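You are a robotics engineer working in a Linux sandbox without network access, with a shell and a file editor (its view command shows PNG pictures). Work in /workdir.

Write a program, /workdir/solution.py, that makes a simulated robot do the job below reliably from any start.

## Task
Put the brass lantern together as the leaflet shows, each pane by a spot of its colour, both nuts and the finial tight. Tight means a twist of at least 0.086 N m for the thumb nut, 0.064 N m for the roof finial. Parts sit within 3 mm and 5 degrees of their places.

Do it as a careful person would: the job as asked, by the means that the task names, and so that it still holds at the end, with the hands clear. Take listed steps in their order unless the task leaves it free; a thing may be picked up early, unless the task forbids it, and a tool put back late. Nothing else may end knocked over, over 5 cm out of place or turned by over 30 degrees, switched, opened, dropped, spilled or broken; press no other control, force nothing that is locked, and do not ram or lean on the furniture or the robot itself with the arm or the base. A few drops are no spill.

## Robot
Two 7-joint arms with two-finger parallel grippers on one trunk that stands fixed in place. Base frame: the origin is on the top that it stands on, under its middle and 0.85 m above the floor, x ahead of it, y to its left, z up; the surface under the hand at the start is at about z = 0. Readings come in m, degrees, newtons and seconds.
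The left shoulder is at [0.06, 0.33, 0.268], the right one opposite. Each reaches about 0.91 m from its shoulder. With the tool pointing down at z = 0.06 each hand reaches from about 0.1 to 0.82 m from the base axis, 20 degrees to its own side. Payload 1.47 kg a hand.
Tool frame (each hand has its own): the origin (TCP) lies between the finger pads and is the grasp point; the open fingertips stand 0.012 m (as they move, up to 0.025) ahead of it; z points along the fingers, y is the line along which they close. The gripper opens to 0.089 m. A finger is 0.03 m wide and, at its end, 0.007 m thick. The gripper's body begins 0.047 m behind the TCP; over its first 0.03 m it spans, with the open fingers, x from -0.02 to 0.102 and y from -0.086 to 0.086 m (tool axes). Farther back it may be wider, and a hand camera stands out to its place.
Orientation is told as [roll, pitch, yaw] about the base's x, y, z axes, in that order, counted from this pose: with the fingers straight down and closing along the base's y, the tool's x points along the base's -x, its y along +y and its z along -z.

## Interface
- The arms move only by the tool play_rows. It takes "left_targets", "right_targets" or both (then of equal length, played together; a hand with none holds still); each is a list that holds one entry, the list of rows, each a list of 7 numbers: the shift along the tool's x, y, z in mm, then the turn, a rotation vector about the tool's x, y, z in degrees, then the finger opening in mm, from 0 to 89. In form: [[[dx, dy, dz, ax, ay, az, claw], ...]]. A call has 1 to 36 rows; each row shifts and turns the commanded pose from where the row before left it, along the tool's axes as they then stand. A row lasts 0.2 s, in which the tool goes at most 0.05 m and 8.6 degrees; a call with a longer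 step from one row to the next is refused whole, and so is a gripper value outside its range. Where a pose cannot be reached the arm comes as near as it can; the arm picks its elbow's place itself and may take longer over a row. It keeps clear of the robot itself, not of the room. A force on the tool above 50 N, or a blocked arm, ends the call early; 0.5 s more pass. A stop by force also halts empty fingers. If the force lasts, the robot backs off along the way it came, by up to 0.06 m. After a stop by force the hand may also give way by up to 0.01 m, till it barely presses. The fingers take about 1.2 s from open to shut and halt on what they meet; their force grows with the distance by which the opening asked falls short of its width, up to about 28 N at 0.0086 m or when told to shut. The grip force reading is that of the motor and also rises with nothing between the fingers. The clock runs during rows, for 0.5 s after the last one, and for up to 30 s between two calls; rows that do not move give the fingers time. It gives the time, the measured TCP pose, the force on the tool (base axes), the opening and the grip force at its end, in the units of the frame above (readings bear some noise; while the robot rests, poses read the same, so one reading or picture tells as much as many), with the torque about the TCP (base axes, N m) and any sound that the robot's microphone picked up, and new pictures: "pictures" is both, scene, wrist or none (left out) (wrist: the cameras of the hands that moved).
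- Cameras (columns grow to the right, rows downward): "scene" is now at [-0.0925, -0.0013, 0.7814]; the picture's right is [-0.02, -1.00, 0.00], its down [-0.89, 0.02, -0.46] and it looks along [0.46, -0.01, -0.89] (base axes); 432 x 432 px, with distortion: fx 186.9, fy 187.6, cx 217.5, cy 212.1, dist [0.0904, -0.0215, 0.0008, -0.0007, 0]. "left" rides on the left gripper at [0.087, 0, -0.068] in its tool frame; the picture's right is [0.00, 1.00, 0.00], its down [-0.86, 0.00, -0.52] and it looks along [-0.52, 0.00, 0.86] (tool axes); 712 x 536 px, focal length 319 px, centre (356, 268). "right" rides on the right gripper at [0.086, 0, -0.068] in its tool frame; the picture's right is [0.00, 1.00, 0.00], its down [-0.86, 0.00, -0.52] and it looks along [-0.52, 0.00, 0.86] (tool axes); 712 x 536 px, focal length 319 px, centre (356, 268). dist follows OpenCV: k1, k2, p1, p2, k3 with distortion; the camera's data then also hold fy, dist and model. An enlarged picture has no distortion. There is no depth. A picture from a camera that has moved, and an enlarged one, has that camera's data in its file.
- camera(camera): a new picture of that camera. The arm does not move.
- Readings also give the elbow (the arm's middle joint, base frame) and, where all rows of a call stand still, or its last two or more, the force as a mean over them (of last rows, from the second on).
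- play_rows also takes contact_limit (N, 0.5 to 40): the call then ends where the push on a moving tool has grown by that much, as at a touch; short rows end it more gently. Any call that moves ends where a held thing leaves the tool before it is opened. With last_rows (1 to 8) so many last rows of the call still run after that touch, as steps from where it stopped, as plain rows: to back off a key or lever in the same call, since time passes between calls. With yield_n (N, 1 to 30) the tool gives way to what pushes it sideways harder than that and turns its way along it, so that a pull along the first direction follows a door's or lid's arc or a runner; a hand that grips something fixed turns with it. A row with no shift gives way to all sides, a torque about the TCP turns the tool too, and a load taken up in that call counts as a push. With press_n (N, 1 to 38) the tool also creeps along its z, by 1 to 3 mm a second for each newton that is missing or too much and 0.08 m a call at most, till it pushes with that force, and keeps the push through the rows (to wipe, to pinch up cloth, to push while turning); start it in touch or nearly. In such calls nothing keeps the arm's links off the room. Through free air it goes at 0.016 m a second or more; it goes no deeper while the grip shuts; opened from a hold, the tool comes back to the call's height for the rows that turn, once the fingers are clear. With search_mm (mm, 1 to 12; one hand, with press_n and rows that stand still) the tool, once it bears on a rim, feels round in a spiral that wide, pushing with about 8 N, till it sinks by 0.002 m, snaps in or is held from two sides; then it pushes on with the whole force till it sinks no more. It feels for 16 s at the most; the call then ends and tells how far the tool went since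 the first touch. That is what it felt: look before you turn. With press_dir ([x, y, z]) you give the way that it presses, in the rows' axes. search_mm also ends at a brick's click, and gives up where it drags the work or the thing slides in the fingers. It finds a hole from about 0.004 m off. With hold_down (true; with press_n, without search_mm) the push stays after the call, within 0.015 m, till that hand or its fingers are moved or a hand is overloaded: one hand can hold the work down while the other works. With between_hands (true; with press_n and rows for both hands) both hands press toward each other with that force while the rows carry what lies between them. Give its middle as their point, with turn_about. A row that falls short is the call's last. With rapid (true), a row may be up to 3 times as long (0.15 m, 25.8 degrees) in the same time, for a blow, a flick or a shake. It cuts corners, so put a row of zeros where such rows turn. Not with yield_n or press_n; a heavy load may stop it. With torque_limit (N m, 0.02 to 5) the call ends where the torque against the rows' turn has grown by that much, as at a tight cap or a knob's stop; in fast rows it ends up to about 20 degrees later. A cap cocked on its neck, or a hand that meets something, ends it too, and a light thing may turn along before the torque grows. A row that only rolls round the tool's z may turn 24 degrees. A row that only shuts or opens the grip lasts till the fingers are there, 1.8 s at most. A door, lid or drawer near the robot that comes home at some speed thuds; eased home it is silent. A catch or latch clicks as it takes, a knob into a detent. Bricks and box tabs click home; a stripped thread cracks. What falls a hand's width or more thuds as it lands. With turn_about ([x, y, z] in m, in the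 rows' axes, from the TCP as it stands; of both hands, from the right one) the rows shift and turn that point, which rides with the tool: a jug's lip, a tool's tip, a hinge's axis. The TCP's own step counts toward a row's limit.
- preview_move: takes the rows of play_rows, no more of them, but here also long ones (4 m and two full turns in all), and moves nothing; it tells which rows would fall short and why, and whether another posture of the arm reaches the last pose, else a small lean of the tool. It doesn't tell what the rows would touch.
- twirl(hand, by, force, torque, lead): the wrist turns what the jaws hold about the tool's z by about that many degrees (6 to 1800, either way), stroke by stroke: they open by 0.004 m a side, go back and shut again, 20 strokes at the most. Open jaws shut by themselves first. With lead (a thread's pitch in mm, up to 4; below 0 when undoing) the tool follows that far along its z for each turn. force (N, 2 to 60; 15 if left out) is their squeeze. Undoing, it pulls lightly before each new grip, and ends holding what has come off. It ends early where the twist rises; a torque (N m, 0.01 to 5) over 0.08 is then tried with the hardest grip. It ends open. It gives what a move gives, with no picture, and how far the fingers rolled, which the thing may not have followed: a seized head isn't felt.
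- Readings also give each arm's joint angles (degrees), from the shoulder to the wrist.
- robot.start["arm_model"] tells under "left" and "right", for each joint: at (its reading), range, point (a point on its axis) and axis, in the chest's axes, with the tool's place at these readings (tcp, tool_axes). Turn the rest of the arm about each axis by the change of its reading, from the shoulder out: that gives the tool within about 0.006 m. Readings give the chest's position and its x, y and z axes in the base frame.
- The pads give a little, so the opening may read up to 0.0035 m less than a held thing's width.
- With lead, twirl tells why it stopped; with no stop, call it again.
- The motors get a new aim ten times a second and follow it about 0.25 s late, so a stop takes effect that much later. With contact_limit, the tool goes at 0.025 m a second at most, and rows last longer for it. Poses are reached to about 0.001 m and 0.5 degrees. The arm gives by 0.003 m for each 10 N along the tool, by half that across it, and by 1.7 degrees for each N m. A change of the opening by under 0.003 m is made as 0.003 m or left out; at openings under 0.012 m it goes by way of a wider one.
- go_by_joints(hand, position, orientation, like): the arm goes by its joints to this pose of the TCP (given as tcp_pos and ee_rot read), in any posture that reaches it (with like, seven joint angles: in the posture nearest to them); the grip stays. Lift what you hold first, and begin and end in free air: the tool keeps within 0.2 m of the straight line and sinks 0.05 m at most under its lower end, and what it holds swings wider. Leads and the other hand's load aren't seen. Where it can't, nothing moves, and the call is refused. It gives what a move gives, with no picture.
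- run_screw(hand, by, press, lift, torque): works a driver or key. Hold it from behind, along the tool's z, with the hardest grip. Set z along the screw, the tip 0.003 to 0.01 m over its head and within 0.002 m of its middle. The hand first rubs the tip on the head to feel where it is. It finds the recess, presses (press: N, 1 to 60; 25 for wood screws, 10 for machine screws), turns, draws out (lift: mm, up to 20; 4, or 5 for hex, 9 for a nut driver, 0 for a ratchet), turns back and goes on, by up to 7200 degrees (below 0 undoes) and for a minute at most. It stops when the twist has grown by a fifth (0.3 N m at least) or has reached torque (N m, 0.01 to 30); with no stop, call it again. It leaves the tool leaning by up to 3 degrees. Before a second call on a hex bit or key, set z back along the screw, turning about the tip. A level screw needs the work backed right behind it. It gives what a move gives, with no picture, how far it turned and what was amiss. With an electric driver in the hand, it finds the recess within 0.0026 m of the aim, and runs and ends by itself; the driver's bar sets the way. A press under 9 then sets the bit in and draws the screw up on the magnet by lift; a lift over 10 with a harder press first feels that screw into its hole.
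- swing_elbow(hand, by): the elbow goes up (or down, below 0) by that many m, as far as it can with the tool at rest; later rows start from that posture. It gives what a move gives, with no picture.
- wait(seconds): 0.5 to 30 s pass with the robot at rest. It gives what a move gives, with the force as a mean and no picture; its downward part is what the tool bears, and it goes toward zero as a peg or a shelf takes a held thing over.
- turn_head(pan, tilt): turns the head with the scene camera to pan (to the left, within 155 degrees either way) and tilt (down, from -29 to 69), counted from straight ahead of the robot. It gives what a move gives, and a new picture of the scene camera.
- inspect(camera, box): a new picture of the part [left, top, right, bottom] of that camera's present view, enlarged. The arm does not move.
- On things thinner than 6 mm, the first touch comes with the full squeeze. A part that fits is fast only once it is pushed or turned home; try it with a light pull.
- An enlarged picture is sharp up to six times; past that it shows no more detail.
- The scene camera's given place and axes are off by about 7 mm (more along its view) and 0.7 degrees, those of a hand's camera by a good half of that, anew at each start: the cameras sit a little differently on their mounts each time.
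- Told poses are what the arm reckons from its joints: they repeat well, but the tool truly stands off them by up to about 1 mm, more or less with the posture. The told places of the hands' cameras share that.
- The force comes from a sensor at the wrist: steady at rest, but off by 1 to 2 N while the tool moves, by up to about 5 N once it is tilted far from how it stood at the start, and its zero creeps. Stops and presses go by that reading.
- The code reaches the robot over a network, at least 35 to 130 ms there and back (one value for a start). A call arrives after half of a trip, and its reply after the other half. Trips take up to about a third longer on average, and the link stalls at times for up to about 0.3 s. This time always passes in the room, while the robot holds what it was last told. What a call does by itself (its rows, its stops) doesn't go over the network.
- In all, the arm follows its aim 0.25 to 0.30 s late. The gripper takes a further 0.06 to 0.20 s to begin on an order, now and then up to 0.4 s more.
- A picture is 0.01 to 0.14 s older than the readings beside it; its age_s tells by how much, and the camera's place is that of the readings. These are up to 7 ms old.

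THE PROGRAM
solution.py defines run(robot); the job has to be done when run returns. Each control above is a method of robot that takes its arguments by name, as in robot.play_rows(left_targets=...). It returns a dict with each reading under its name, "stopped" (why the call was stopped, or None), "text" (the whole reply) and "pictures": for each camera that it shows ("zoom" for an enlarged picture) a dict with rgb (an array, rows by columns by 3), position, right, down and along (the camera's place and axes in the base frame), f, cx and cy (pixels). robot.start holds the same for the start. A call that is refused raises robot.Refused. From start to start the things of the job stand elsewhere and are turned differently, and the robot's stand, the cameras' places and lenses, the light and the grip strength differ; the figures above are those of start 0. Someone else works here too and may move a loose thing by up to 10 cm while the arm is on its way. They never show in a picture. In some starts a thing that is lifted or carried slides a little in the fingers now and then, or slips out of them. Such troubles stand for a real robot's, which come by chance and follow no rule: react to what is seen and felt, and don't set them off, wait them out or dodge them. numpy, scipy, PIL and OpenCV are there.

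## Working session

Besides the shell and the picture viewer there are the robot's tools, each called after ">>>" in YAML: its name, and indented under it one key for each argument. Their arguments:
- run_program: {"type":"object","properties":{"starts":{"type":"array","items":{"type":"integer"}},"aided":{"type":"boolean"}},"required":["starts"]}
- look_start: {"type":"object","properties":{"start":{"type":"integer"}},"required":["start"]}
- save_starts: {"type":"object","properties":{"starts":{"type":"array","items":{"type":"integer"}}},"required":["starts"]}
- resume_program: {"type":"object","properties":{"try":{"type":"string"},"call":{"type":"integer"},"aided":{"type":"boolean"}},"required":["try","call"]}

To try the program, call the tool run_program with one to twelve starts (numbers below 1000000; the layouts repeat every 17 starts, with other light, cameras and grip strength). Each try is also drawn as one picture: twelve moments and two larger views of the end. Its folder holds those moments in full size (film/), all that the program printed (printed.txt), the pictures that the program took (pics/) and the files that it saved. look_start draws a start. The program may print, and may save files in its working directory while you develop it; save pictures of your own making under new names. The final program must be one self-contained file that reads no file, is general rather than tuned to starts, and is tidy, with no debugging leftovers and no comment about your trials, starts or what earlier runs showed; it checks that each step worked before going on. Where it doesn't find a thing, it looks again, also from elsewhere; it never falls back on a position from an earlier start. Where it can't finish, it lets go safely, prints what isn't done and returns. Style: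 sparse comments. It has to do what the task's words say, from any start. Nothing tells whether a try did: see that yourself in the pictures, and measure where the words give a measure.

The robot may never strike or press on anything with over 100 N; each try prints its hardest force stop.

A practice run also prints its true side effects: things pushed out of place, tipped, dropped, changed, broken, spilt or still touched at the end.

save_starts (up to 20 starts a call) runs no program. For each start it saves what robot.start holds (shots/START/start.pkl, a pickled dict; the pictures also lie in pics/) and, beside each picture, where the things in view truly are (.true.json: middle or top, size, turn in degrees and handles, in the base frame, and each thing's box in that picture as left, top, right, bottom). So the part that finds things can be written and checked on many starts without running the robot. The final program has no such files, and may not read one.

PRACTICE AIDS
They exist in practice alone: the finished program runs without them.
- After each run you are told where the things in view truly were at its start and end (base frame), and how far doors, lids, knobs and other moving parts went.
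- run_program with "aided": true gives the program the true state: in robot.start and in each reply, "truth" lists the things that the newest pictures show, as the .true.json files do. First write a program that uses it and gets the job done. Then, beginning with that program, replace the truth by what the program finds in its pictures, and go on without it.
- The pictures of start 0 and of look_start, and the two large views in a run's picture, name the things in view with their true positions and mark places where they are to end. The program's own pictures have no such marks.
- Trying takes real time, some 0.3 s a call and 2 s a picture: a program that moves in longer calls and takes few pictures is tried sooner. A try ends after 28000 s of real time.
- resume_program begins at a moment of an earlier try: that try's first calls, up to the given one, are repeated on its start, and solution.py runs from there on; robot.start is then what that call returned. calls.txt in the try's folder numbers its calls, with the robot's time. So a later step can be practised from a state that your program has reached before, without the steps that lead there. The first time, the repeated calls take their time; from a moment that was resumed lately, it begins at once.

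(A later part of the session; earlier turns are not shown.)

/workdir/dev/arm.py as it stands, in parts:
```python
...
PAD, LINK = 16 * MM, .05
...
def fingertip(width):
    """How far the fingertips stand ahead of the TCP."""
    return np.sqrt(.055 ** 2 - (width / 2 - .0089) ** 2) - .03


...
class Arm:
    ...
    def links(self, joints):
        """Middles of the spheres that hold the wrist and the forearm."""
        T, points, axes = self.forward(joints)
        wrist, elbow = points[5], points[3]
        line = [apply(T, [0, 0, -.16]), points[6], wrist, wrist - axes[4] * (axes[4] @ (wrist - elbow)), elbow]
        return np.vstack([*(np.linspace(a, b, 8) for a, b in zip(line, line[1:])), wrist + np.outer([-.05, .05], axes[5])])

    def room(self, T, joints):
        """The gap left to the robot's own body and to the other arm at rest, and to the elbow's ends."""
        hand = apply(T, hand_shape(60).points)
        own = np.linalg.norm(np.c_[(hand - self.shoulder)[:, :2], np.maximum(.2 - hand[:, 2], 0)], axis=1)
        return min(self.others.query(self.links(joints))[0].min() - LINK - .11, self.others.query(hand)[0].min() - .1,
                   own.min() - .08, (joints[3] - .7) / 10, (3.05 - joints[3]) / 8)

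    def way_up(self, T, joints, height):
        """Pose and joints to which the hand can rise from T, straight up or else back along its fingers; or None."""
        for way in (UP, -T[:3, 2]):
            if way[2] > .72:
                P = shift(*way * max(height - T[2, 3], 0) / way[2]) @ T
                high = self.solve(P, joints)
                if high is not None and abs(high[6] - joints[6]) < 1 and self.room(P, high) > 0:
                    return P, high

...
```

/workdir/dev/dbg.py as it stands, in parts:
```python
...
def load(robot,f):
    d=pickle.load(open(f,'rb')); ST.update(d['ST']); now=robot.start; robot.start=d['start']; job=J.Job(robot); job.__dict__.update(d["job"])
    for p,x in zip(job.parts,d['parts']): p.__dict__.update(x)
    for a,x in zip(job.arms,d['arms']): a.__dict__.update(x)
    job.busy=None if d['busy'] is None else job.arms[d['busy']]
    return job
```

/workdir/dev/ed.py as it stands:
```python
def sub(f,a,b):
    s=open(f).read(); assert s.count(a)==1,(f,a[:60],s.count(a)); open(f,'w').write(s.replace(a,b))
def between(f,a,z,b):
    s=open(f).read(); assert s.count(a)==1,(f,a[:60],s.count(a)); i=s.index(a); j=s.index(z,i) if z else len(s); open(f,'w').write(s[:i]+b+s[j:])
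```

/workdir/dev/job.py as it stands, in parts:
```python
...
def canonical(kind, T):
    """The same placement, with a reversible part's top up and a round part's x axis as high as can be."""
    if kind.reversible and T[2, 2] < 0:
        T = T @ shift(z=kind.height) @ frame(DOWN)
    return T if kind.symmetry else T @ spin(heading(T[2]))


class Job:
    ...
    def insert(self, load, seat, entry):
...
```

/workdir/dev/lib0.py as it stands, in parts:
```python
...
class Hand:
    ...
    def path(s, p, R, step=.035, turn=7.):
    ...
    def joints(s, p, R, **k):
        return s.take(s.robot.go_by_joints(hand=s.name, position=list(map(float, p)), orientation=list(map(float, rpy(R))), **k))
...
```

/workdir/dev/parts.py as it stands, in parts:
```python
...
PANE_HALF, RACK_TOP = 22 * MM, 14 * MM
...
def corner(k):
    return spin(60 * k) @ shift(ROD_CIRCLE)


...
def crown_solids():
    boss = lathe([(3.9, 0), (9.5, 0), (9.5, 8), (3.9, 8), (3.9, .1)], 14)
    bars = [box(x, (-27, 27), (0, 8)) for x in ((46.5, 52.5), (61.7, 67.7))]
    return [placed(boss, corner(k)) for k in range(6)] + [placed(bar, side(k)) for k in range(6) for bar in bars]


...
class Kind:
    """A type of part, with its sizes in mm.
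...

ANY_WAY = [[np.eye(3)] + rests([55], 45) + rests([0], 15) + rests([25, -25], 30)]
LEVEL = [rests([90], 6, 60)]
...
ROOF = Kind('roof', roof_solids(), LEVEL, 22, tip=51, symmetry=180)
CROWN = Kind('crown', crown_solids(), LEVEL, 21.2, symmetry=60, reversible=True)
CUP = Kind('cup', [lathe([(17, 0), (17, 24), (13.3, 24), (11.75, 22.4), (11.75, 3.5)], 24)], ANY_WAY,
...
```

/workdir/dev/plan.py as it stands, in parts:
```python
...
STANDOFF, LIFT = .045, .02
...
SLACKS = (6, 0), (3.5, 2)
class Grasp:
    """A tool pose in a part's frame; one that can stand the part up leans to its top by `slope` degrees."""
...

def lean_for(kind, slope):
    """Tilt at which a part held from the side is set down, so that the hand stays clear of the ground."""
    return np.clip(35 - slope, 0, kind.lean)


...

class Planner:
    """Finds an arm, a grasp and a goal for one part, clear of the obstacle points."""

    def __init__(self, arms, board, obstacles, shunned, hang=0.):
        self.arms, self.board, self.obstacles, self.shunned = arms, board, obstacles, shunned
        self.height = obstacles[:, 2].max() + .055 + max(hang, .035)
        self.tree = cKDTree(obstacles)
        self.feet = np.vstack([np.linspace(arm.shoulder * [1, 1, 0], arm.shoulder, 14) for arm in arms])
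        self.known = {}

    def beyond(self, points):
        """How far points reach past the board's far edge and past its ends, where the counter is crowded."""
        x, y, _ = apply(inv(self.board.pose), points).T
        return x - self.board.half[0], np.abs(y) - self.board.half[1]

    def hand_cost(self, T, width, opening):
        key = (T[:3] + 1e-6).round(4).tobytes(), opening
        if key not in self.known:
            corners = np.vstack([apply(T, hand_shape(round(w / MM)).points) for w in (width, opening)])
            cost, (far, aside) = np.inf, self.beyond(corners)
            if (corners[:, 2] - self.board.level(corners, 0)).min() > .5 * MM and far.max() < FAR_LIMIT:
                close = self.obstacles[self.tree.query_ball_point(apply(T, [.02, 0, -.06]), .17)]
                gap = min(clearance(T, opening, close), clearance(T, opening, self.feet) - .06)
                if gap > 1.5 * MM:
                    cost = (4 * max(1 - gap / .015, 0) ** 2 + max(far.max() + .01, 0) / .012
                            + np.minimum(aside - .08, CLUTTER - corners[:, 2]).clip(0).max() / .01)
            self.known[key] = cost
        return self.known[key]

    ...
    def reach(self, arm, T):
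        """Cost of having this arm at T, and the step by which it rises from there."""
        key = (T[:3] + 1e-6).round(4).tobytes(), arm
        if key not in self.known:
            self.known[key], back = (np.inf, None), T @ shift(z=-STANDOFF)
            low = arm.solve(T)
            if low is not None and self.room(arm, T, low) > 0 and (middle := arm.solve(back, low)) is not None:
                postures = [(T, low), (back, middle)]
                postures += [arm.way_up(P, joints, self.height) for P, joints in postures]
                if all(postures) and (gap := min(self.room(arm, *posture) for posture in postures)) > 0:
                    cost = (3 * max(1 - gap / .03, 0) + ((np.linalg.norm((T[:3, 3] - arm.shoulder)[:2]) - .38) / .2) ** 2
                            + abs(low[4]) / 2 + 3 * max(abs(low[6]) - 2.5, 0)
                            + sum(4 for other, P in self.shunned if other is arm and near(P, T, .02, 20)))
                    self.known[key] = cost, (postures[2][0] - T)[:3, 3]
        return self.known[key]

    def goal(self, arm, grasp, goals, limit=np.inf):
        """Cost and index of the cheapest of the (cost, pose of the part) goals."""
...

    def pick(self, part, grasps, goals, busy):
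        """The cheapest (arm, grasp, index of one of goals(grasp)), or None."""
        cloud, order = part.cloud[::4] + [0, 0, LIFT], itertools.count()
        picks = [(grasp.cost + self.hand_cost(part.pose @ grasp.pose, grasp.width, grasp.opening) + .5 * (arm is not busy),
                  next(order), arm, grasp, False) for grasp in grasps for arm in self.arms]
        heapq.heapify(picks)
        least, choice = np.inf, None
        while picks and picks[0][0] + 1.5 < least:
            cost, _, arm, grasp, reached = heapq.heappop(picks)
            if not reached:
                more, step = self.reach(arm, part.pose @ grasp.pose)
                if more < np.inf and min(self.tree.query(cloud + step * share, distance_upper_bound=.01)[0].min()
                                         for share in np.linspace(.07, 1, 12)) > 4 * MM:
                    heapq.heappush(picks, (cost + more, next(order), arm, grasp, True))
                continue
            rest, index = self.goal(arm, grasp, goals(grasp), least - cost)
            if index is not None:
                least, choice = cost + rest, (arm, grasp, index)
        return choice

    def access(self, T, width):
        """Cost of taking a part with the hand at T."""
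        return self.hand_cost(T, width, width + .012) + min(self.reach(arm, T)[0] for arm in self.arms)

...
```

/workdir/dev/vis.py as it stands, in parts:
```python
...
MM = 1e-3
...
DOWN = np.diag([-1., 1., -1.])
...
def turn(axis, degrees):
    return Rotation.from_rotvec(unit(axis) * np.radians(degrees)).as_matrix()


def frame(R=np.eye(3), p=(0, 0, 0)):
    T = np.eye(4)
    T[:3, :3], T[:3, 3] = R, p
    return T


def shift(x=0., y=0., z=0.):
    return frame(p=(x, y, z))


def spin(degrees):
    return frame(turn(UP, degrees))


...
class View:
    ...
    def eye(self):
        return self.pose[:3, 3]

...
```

```bash
cd /workdir/dev; cat vis.py
```

```text
import collections
import contextlib
import functools
import heapq
import itertools

import cv2
import numpy as np
from scipy.linalg import block_diag
from scipy.optimize import least_squares, minimize
from scipy.spatial import cKDTree
from scipy.spatial.transform import Rotation

MM = 1e-3
UP = np.array([0., 0., 1.])
DOWN = np.diag([-1., 1., -1.])


# ---------------------------------------------------------------- geometry

def unit(v):
    v = np.asarray(v, float)
    return v / (np.linalg.norm(v, axis=-1, keepdims=True) + 1e-12)


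def turn(axis, degrees):
    return Rotation.from_rotvec(unit(axis) * np.radians(degrees)).as_matrix()


def frame(R=np.eye(3), p=(0, 0, 0)):
    T = np.eye(4)
    T[:3, :3], T[:3, 3] = R, p
    return T


def shift(x=0., y=0., z=0.):
    return frame(p=(x, y, z))


def spin(degrees):
    return frame(turn(UP, degrees))


def inv(T):
    return frame(T[:3, :3].T, -T[:3, :3].T @ T[:3, 3])


def apply(T, points):
    return np.asarray(points, float) @ T[:3, :3].T + T[:3, 3]


def twist(v):
    return frame(Rotation.from_rotvec(v[3:]).as_matrix(), v[:3])


def untwist(T):
    return np.r_[T[:3, 3], Rotation.from_matrix(T[:3, :3]).as_rotvec()]


def heading(v):
    return np.degrees(np.arctan2(v[1], v[0]))


def bearing(degrees):
    return turn(UP, degrees)[:, 0]


def wrap(degrees):
    return (degrees + 180) % 360 - 180


def angle(a, b):
    return np.degrees(np.arccos(np.clip(unit(a) @ unit(b), -1, 1)))


def apart(A, B):
    """Distance and angle between two poses."""
    step = untwist(inv(A) @ B)
    return np.linalg.norm(step[:3]), np.degrees(np.linalg.norm(step[3:]))


def near(A, B, distance, degrees=180):
    off, turned = apart(A, B)
    return off < distance and turned <= degrees


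def align(a, b):
    """The shortest rotation that takes direction a to direction b."""
    axis = np.cross(a, b)
    return turn(axis if np.linalg.norm(axis) > 1e-9 else np.cross(a, [.8, .6, 0]), angle(a, b))


def tool_axes(yaw, pitch=0., roll=0.):
    return Rotation.from_euler('xyz', [roll, pitch, yaw], degrees=True).as_matrix() @ DOWN


def spread(mm, degrees):
    """Standard deviations of a pose along and about its own axes."""
    return np.r_[np.broadcast_to(mm, 3) * MM, np.radians(np.broadcast_to(degrees, 3))]


# ---------------------------------------------------------------- shapes (mm)

def lathe(profile, sides=20):
    """Solid of revolution from (radius, height) pairs, foot first."""
    a = np.arange(sides) * 2 * np.pi / sides
    points = np.array([(r * np.cos(t), r * np.sin(t), z) for r, z in profile for t in a])
    faces = [list(range(sides))[::-1], list(range(len(points) - sides, len(points)))]
    for k, i in itertools.product(range(0, len(points) - sides, sides), range(sides)):
        j = (i + 1) % sides
        faces.append([k + i, k + j, k + sides + j, k + sides + i])
    return points * MM, faces


def box(x, y, z):
    points = [(x[i], y[j], h) for h in z for i, j in ((0, 0), (1, 0), (1, 1), (0, 1))]
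    return np.array(points) * MM, lathe([(1, 0), (1, 1)], 4)[1]


def circle(radius, z, sides=20):
    return lathe([(radius, z)], sides)[0], []


def placed(solid, T):
    return apply(T, solid[0]), solid[1]


class Shape:
    """Solids and painted rings, with the edges that a camera can see of them."""

    def __init__(self, *solids):
        self.solids = solids
        ends, normals, triangles = [], [], []
        for points, faces in solids:
            if not faces:
                ends += list(zip(points, np.roll(points, 1, 0)))
                normals += [(UP, -UP)] * len(points)
            beside = {}
            for face in faces:
                corners = points[face]
                normal = unit(np.cross(corners - corners[0], np.roll(corners, -1, 0) - corners[0]).sum(0) * 1e6)
                triangles += [corners[[0, i, i + 1]] for i in range(1, len(face) - 1)]
                for pair in zip(face, face[1:] + face[:1]):
                    beside.setdefault(tuple(sorted(pair)), []).append(normal)
            ends += [points[list(pair)] for pair in beside]
            normals += list(beside.values())
        self.ends, self.normals, self.triangles = np.array(ends), np.array(normals), np.array(triangles)
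        self.crease = (self.normals[:, 0] * self.normals[:, 1]).sum(1) < .8
        self.points = np.vstack([points for points, _ in solids])
        a, b, c = self.triangles.transpose(1, 0, 2)
        area = np.linalg.norm(np.cross(b - a, c - a), axis=1)
        random = np.random.default_rng(0)
        count = int(area.sum() / (2 * MM) ** 2) + 1
        cloud = np.einsum('ij,ijk->ik', random.dirichlet(np.ones(3), count),
                          self.triangles[random.choice(len(area), count, p=area / area.sum())])
        cloud = np.vstack([self.points, cloud])
        self.cloud = cloud[np.unique((cloud / (4 * MM)).round(), axis=0, return_index=True)[1]]


def hidden(eye, points, triangles):
    a, b, c = (triangles - eye).transpose(1, 0, 2)
    volume = (a * np.cross(b, c)).sum(1)
    front = volume < -1e-14
    a, b, c, volume = a[front], b[front], c[front], volume[front, None]
    rays = (points - eye).astype(np.float32)
    u, v, w = (rays @ (np.cross(p, q) / volume).T.astype(np.float32) for p, q in ((b, c), (c, a), (a, b)))
    beyond = 1 + .5 * MM / np.linalg.norm(rays, axis=1, keepdims=True)
    return ((np.minimum(np.minimum(u, v), w) >= 0) & (u + v + w > beyond)).any(1)


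# ---------------------------------------------------------------- pictures

def camera_pose(picture):
    axes = np.transpose([picture['right'], picture['down'], picture['along']])
    return frame(Rotation.from_matrix(axes).as_matrix(), picture['position'])


class View:
    """A picture with its camera pose and the (shape, pose) pairs that block its sight."""

    def __init__(self, picture, mount=np.eye(4), blockers=()):
        self.told = camera_pose(picture)
        self.pose = self.told @ mount
        self.f, self.centre = picture['f'], np.array([picture['cx'], picture['cy']]) - .5
        self.rgb = np.asarray(picture['rgb'])
        self.size = np.array(self.rgb.shape[1::-1])
        self.blockers = blockers
        smooth = cv2.GaussianBlur(self.rgb.astype(np.float32), (0, 0), 1.)
        light = cv2.GaussianBlur(smooth, (0, 0), 2.5) + 25
        dx, dy = (cv2.Scharr(smooth, -1, *d) / (32 * light) for d in ((1, 0), (0, 1)))
        dx, dy = (np.dstack([g.mean(2), g[..., 0] - g[..., 1], 1.5 * (g[..., 1] - g[..., 2])]) for g in (dx, dy))
        self.tensor = np.dstack([(dx * dx).sum(2), (dx * dy).sum(2), (dy * dy).sum(2)])
        self.noise = max(2.5 * np.sqrt(np.median(self.tensor[..., 0] + self.tensor[..., 2])), .012)

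    @property
    def eye(self):
        return self.pose[:3, 3]

    def project(self, points):
        p = apply(inv(self.pose), points)
        return p[..., :2] / np.maximum(p[..., 2:], MM) * self.f + self.centre

    def ground(self, pixels, z):
        p = (np.asarray(pixels, float) - self.centre) / self.f
        rays = np.concatenate([p, np.ones_like(p[..., :1])], -1) @ self.pose[:3, :3].T
        return self.eye + rays * (z - self.eye[2]) / np.minimum(rays[..., 2:], -.05)

    def pixel_size(self, point):
        return max(apply(inv(self.pose), point)[2], .02) / self.f

    def shows(self, points, margin=2):
        pixels = self.project(points)
        return ((pixels > margin) & (pixels < self.size - 1 - margin)).all(-1)

    def outline(self, shape, T, count=700, others=()):
        """Points on the visible edges, and the strokes that they stand for, in the shape's own frame."""
        eye = apply(inv(T), self.eye)
        facing = ((eye - shape.ends[:, :1]) * shape.normals).sum(2) > 0
        ends = shape.ends[(facing[:, 0] != facing[:, 1]) | shape.crease & facing.any(1)]
        pixels = self.project(apply(T, ends)).clip(-self.size, 2 * self.size)
        length = np.r_[0, np.cumsum(np.linalg.norm(pixels[:, 1] - pixels[:, 0], axis=1) + 1e-9)]
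        step = max(length[-1] / count, 2.)
        index, part = np.divmod(np.interp(np.arange(step / 2, length[-1], step), length, np.arange(len(length))), 1)
        ends = ends[index.astype(int)]
        points = ends[:, 0] + part[:, None] * (ends[:, 1] - ends[:, 0])
        world = apply(T, points)
        keep = self.shows(world, 4)
        blockers = np.vstack([apply(P, s.triangles) for s, P in ((shape, T), *self.blockers, *others)])
        keep[keep] = ~hidden(self.eye, world[keep], blockers)
        return points[keep], unit(ends[keep, 1] - ends[keep, 0]) * step * self.pixel_size(T[:3, 3])

    def across(self, points, strokes):
        pixels = self.project(points)
        along = unit(self.project(points + strokes) - pixels)
        return pixels, along[:, ::-1] * [1, -1]

    def strength(self, pixels, normals):
        """Contrast across edges with these normals, in units of the picture's noise."""
        at = pixels.astype(np.float32)
        xx, xy, yy = cv2.remap(self.tensor, at[..., 0], at[..., 1], cv2.INTER_LINEAR).transpose(2, 0, 1)
        x, y = normals[..., 0], normals[..., 1]
        across = xx * x * x + 2 * xy * x * y + yy * y * y
        return np.sqrt(np.maximum(across - 3 * (xx + yy - across), 0)) / self.noise

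    def edges(self, pixels, normals, reach):
        """Offsets of the picture's edges along each normal, and how clear each is."""
        steps = np.arange(-reach - 1, reach + 2.)
        g = self.strength(pixels[:, None] + steps[:, None] * normals[:, None], normals[:, None])
        left, mid, right = g[:, :-2], g[:, 1:-1], g[:, 2:]
        peak = (mid > left) & (mid >= right)
        offsets = steps[1:-1] + peak * (right - left) / (2 * (2 * mid - left - right).clip(1e-6))
        return offsets, peak * mid ** 2 / (mid ** 2 + 2)


Fit = collections.namedtuple('Fit', 'pose share merit')


def fit(shape, T, views, prior, reach=4 * MM, others=(), pivot=np.eye(4), level=None, count=500):
    """Pose near T at which the shape's edges meet the pictures' edges, the share of them that do, and a merit.

    The merit is the length of the edges that are borne out, less a charge for all of them.
    `prior` is the spread of T in the frame `pivot`; `level` gives the height of the ground that the shape rests on.
    Each view may be off by a small slip of its own, most of all in depth.
    """
    R, expected = pivot[:3, :3].T, T
    slack = [np.block([[R, R @ np.cross(np.eye(3), pivot[:3, 3]).T], [0 * R, R]]) / prior[:, None]]
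    for view in views:
        ray = (T[:3, 3] - view.eye) * .12 * MM / np.ptp(shape.points, axis=0).mean() * 2
        slack.append(np.linalg.inv(np.linalg.cholesky((.3 * MM) ** 2 * np.eye(3) + np.outer(ray, ray))))
    slips, stiffness = np.zeros((len(views), 3)), block_diag(*slack)
    for scale in (1, .4, .15, 0):
        found, lengths = [], []
        for k, view in enumerate(views):
            P, pixel = shift(*slips[k]) @ T, view.pixel_size(T[:3, 3])
            points, strokes = view.outline(shape, P, count, others)
            if len(points) > 10:
                fine = max(.12 * MM / pixel, .8)
                width = max(reach * scale / pixel, 2.5 * fine)
                pixels, normals = view.across(apply(P, points), strokes @ T[:3, :3].T)
                edges = view.edges(pixels, normals, int(1.5 * width) + 1)
                found.append((k, points, pixels, normals, width, fine, *edges))
                lengths.append(np.linalg.norm(strokes, axis=1))
        if not found:
            return Fit(T, 0., -1.)
        for narrow in (.7, .6, .5, .4, .35, .3):
            strain = np.r_[untwist(inv(expected @ pivot) @ T @ pivot) / prior,
                           np.concatenate([s @ slip for s, slip in zip(slack[1:], slips)])]
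            H, g, hits = stiffness.T @ stiffness, -stiffness.T @ strain, []
            for k, points, pixels, normals, width, fine, offsets, clear in found:
                view, sigma = views[k], max(width * narrow, fine)
                C = inv(view.pose) @ shift(*slips[k]) @ T
                p = apply(C, points)
                gap = offsets - ((p[:, :2] / p[:, 2:] * view.f + view.centre - pixels) * normals).sum(1)[:, None]
                odds = clear * np.exp(-.5 * (gap / sigma) ** 2)
                share = odds / (odds.sum(1, keepdims=True) + .15)
                d = np.c_[normals, -(normals * p[:, :2]).sum(1) / p[:, 2]] * view.f / p[:, 2:] @ C[:3, :3]
                J = np.c_[d, np.cross(points, d), np.kron(np.eye(len(views))[k], d @ T[:3, :3].T)]
                trust = min(1, 60 / len(points)) / sigma ** 2
                H += trust * (J.T * share.sum(1)) @ J
                g += trust * J.T @ (share * gap).sum(1)
                hits.append((clear * np.exp(-.5 * (gap / (1.5 * fine)) ** 2)).max(1))
            if level is not None:
                world = apply(T, shape.cloud)
                ground = level(world)
                gaps = ground - world[:, 2]
                sigma = .5 * MM + .15 * np.ptp(ground) + .2 * abs(gaps.max())
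                J = np.r_[T[2, :3], np.cross(shape.cloud[gaps > gaps.max() - MM].mean(0), T[2, :3])] / sigma
                H[:6, :6] += np.outer(J, J)
                g[:6] += J * gaps.max() / sigma
            step = np.linalg.solve(H, g)
            T, slips = T @ twist(step[:6]), slips + step[6:].reshape(-1, 3)
    hits = np.concatenate(hits)
    return Fit(T, hits.mean(), (hits - .35) @ np.concatenate(lengths))


def best(fits):
    return max(fits, key=lambda f: f.merit)
```

```bash
cd /workdir/dev; rm -rf /tmp/dev_bak7; cp -r /workdir/dev /tmp/dev_bak7; cat > /tmp/e1.py <<'EOF'
import sys; sys.path.insert(0,'/workdir/dev')
from ed import *
# ---- arm
sub('arm.py','''        """The gap left to the robot's own body and to the other arm at rest, and to the elbow's ends."""''',
'''        """The gap left to the robot's own body, to the other arm at rest and to the ends of the elbow and the wrist."""''')
sub('arm.py','''(joints[3] - .7) / 10, (3.05 - joints[3]) / 8)''','''(joints[3] - .7) / 10, (3.05 - joints[3]) / 8,
                   (self.limits[1, 6] - .1 - abs(joints[6])) / 5)''')
sub('arm.py','def way_up(self, T, joints, height):','def way_up(self, T, joints, height, margin=-.015):')
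sub('arm.py','self.room(P, high) > 0:','self.room(P, high) > margin:')
sub('parts.py',"CROWN = Kind('crown', crown_solids(), LEVEL, 21.2, symmetry=60","CROWN = Kind('crown', crown_solids(), LEVEL, 21.2, tip=1.5, symmetry=60")
# ---- plan
sub('plan.py','''def lean_for(kind, slope):''','''def pane_turns(kind):
    """The four ways in which a pane fills the same place."""
    return [flip @ spin(a) for flip in (np.eye(4), upended(kind)) for a in (0, 180)]


@functools.cache
def pane_grasps(kind):
    """Grasps of a fallen pane: by its long edges, from either face, or by its faces at a corner."""
    grasps = []
    for slope, along, depth in itertools.product(range(0, 91, 15), (.058, .084), (2.4, 3.1, 7, 11)):
        T = spin(90) @ shift(kind.width / 2 - depth * MM, 0, along) @ frame(turn([0, 1, 0], -90 - slope))
        grasps.append((T @ shift(-PAD), 2 * PANE_HALF, 5 / depth + along / .03 - 2))
    for slope in (30, 45, 60):
        T = shift(PANE_HALF - .011, 0, kind.height - .011) @ frame(turn([0, 1, 0], -90 - slope))
        grasps.append((T @ shift(z=.01), kind.width, 0))
    return [Grasp(S @ T @ shift(z=-fingertip(width)) @ spin(flip), width, cost + extra, slack)
            for T, width, cost in grasps for S in pane_turns(kind) for flip in (0, 180) for slack, extra in SLACKS]


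def lean_for(kind, slope):''')
sub('plan.py','''class Planner:
''','''Choice = collections.namedtuple('Choice', 'cost arm grasp index goal')


class Planner:
''')
sub('plan.py','''    def hand_cost(self, T, width, opening):''','''    def trespass(self, points, margin):
        """Cost of having points near or past the board's far edge, below the tops of the things there."""
        return max((self.beyond(points)[0] - np.interp(points[:, 2], [.2, .26], [0, .09])).max() + margin, 0) / .012

    def hand_cost(self, T, width, opening):''')
sub('plan.py','''                    cost = (4 * max(1 - gap / .015, 0) ** 2 + max(far.max() + .01, 0) / .012
''','''                    cost = (4 * max(1 - gap / .015, 0) ** 2
                            + max(self.trespass(corners - back * T[:3, 2], .01) for back in (0, STANDOFF))
''')
sub('plan.py','arm.way_up(P, joints, self.height) for','arm.way_up(P, joints, self.height, 0) for')
sub('plan.py','''                            + abs(low[4]) / 2 + 3''','''                            + self.trespass(arm.links(middle)[8:], LINK) + abs(low[4]) / 2 + 3''')
between('plan.py','    def pick(self, part, grasps, goals, busy):','    def access(','''    def pick(self, part, grasps, goals, busy, least=np.inf):
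        """The cheapest choice of an arm, a grasp and one of goals(grasp) that costs less than `least`, or None."""
        cloud, order = part.cloud[::4] + [0, 0, LIFT], itertools.count()
        picks = [(grasp.cost + self.hand_cost(part.pose @ grasp.pose, grasp.width, grasp.opening) + .5 * (arm is not busy),
                  next(order), arm, grasp, False) for grasp in grasps for arm in self.arms]
        heapq.heapify(picks)
        choice = None
        while picks and picks[0][0] + 1.5 < least:
            cost, _, arm, grasp, reached = heapq.heappop(picks)
            if not reached:
                more, step = self.reach(arm, part.pose @ grasp.pose)
                if more < np.inf and min(self.tree.query(cloud + step * share, distance_upper_bound=.01)[0].min()
                                         for share in np.linspace(.07, 1, 12)) > 4 * MM:
                    heapq.heappush(picks, (cost + more, next(order), arm, grasp, True))
                continue
            rest, index = self.goal(arm, grasp, goals(grasp), least - cost)
            if index is not None:
                least = cost + rest
                choice = Choice(least, arm, grasp, index, goals(grasp)[index][1])
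        return choice

''')
sub('parts.py','''ANY_WAY = ''','''def upended(kind):
    return shift(z=kind.height) @ frame(DOWN)


ANY_WAY = ''')
sub('job.py','T = T @ shift(z=kind.height) @ frame(DOWN)','T = T @ upended(kind)')
EOF
python /tmp/e1.py; cat t_plan.py t_why.py; cat /tmp/w.py; python - <<'EOF'
import pickle
d=pickle.load(open('/workdir/dev/states/state0000.pkl','rb'))
print(d['start']['arm_model']['left']['range'])
for p in d['parts']:
    T=p['pose']; print(T[:3,3].round(3), T[:3,0].round(2), T[:3,2].round(2))
EOF
```

```text
from dbg import *
import job as J
from job import *
class Fake:
    Refused=Exception; start=None
OUT=[]
def lg(*a,**k):
    if a[0]=='plan seat':
        if VERB or a[-1]>1 or a[1] in('nut','finial'): OUT.append('%s:%s%s'%(a[1],a[2][0],'/%.0f'%a[-1] if a[-1]>1 else ''))
    elif a[0]=='plan move': OUT.append('MOVE(%s %s %s z%.2f->%.0f,%.0f %s)'%(a[1],a[2][0],a[3],a[4][2],*a[5][:2]*1e3,'up' if a[6][2]>.7 else 'lie'))
    elif a[0]=='plan base': OUT.append('BASE(%s %.0f,%.0f)'%(a[1][0],*a[2][:2]*1e3))
builtins.log=lg; VERB=0
def pick(self,arm,part,grasp,views=()): self.busy=arm; return Load(arm,part,grasp)
def insert(self,load,seat,entry): p=load.part; p.seat=seat; p.pose=self.base.pose@seat; p.tight=True
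def set_down(self,load,goal):
    part=load.part
    if .8 < goal[2, 2] < .999 and part.kind.lean: goal = self.board.rest(part.kind, align(goal[:3, 2], UP) @ goal[:3, :3], goal[:2, 3])
    part.pose = canonical(part.kind, goal)
Job.pick=pick; Job.insert=Job.screw_on=insert; Job.set_down=set_down; Job.examine=lambda s,p:[]; Job.sight_lantern=Job.search=Job.overview=lambda *a:None
J.PATIENCE=4
for f in sys.argv[1:]:
    job=load(Fake(),'states/state%04d.pkl'%int(f) if f.isdigit() else f); OUT.clear(); t=time.process_time()
    job.parts=[p for p in job.parts if p.pose is not None]
    job.assemble(); print(f,'%.0fs'%(time.process_time()-t),' '.join(OUT),[p.kind.name for p in job.unfinished()] or '',flush=True)
"""t_why.py LAYOUT: runs the offline plan to the first setback, pickles the state to /tmp/fail_L.pkl"""
import sys
L=sys.argv[1:]; sys.argv=sys.argv[:1]
from t_plan import *
import dbg
def detail(pl,arm,T):
    low=arm.solve(T)
    if low is None: return 'nolow'
    def rm(T,j):
        links=arm.links(j); far,aside=pl.beyond(links); hand=apply(T,hand_shape(60).points)
        own=np.linalg.norm(np.c_[(hand-arm.shoulder)[:,:2],np.maximum(.2-hand[:,2],0)],axis=1)
        d=dict(gr=(links[:,2]-np.interp(aside,[0,.05],[BOARD_TOP,CLUTTER])).min()-LINK,ob=pl.tree.query(links)[0].min()-LINK,far=(np.interp(links[:,2],[.17,.27],[.065,FAR_LIMIT])-far).min()-LINK,
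          oth=arm.others.query(arm.links(j))[0].min()-LINK-.11,own=own.min()-.08,oh=arm.others.query(hand)[0].min()-.1,j4=(j[3]-.7)/10,j4b=(3.05-j[3])/8)
        return ','.join('%s%.0f'%(k,v*1e3) for k,v in d.items() if v<0)
    back=T@shift(z=-STANDOFF); mid=arm.solve(back,low)
    s='L:'+rm(T,low)
    if mid is None: return s+' nomid'
    s+=' M:'+rm(back,mid)
    for P,j in ((T,low),(back,mid)):
        w=arm.way_up(P,j,pl.height)
        if not w:
            Q=shift(z=max(pl.height-P[2,3],0))@P; h=arm.solve(Q,j); s+=' noup(%s)'%('ik' if h is None else rm(Q,h))
        else: s+=' U:'+rm(*w)
    return s+' =%.1f'%pl.reach(arm,T)[0]
def why(job,part,gs,pose=None):
    pl=job.planner(part); pose=part.pose if pose is None else pose
    for g in gs:
        T=pose@g.pose
        corners=np.vstack([apply(T,hand_shape(round(w/MM)).points) for w in (g.width,g.opening)])
        print(g.slope,T[:3,2].round(2),'yaw%.0f'%heading(-T[:3,0]),'gr%.1f obs%.1f ft%.0f far%.0f hc%.1f'%(1e3*(corners[:,2]-pl.board.level(corners,0)).min(),1e3*clearance(T,g.opening,pl.obstacles),1e3*clearance(T,g.opening,pl.feet)-60,1e3*pl.beyond(corners)[0].max(),pl.hand_cost(T,g.width,g.opening)),[detail(pl,a,T) for a in job.arms])
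if __name__=='__main__':
  J.PATIENCE=1
  for f in L:
    job=load(Fake(),'states/state%04d.pkl'%int(f)); job.parts=[p for p in job.parts if p.pose is not None]
    job.assemble(); dbg.ST['calls']=9000+int(f); 
    import os; os.chdir('/tmp'); dbg.save(job); os.chdir('/workdir/dev')
    print([ (p.kind.name,p.pose[:3,3],p.pose[:3,2]) for p in job.unfinished()][:3], job.board.pose[:2,3], job.board.half, job.base.pose[:3,3])
import sys; sys.path.insert(0,'/workdir/dev')
from t_why import *
from show import draw
import glob
ims=[]
for R,st,vf,c,true in (('5','0471','0458','green',(.237,-.134,.034)),('1','0572','0572','red',(.227,-.29,.028)),('3','0372','0372','red',(.324,-.076,.022)),('3','0627','0627','green',(.167,-.082,.02))):
    R='/workdir/runs/030_start%s/'%R
    job=load(Fake(),R+'state%s.pkl'%st); vs=load_views(R+'views%s.pkl'%vf); kind=PANES[c]
    known=[(s,T) for s,T in job.solids() if not (s is kind.shape and abs(T[2,2])<.99)]; find.log.clear(); t=time.time()
    r=find([kind],vs,job.board,known,job.zone(.18)); print('%.0fs'%(time.time()-t),[(p.round(3),round(a,2),round(b,2)) for _,p,a,b in find.log],true)
    if not r: continue
    v=min(vs,key=lambda v:np.linalg.norm(v.project(true)-v.size/2))
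    x,y=v.project(true).astype(int); im=np.pad(draw(v,[(kind.shape,r[0][1])]),((120,120),(120,120),(0,0)))
    ims.append(cv2.resize(im[y:y+240,x:x+240],(440,440)))
cv2.imwrite('/workdir/pics/a.png',np.hstack(ims)[...,::-1])
[[-175.0, 175.0], [-116.0, 118.0], [-175.0, 175.0], [-3.0, 181.0], [-175.0, 175.0], [-95.0, 178.0], [-175.0, 175.0]]
[0.292 0.015 0.012] [-0.01  1.    0.  ] [-0. -0.  1.]
[ 0.377 -0.318  0.01 ] [ 0.97  0.23 -0.07] [ 0.1  -0.09  0.99]
[0.332 0.191 0.019] [0.86 0.5  0.01] [-0.   -0.01  1.  ]
[ 0.276 -0.122  0.012] [-0.02  1.    0.  ] [0.03 0.   1.  ]
[ 0.235 -0.122  0.012] [0. 1. 0.] [ 0.03 -0.    1.  ]
[ 0.279 -0.199  0.012] [-0.01  1.    0.  ] [-0. -0.  1.]
[0.207 0.256 0.011] [-0.92 -0.38  0.  ] [0. 0. 1.]
[0.212 0.14  0.012] [-0.97 -0.22  0.03] [0.02 0.01 1.  ]
[ 0.126 -0.228  0.016] [ 0.06 -0.04  1.  ] [ 0.81 -0.58 -0.07]
[ 0.353 -0.157  0.022] [-0.01 -0.    1.  ] [0.99 0.17 0.01]
[0.363 0.339 0.012] [0.5  0.86 0.01] [-0.01 -0.01  1.  ]
[ 0.198 -0.197  0.012] [-0.01  1.    0.01] [ 0.01 -0.01  1.  ]
[ 0.239 -0.197  0.012] [-0.01  1.    0.  ] [ 0.01 -0.    1.  ]
[ 0.195 -0.123  0.012] [-0.    1.    0.01] [ 0.04 -0.01  1.  ]
[0.258 0.346 0.012] [-0.51  0.86  0.01] [ 0. -0.  1.]
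[0.208 0.346 0.012] [1.   0.07 0.  ] [-0. -0.  1.]
[0.208 0.301 0.012] [-0.81  0.59  0.  ] [ 0. -0.  1.]
[0.257 0.256 0.012] [-0.93 -0.37  0.  ] [0. 0. 1.]
[0.258 0.301 0.012] [-0.34  0.94  0.01] [ 0. -0.  1.]
[0.413 0.011 0.023] [0.01 0.   1.  ] [-0.98 -0.19  0.01]
```

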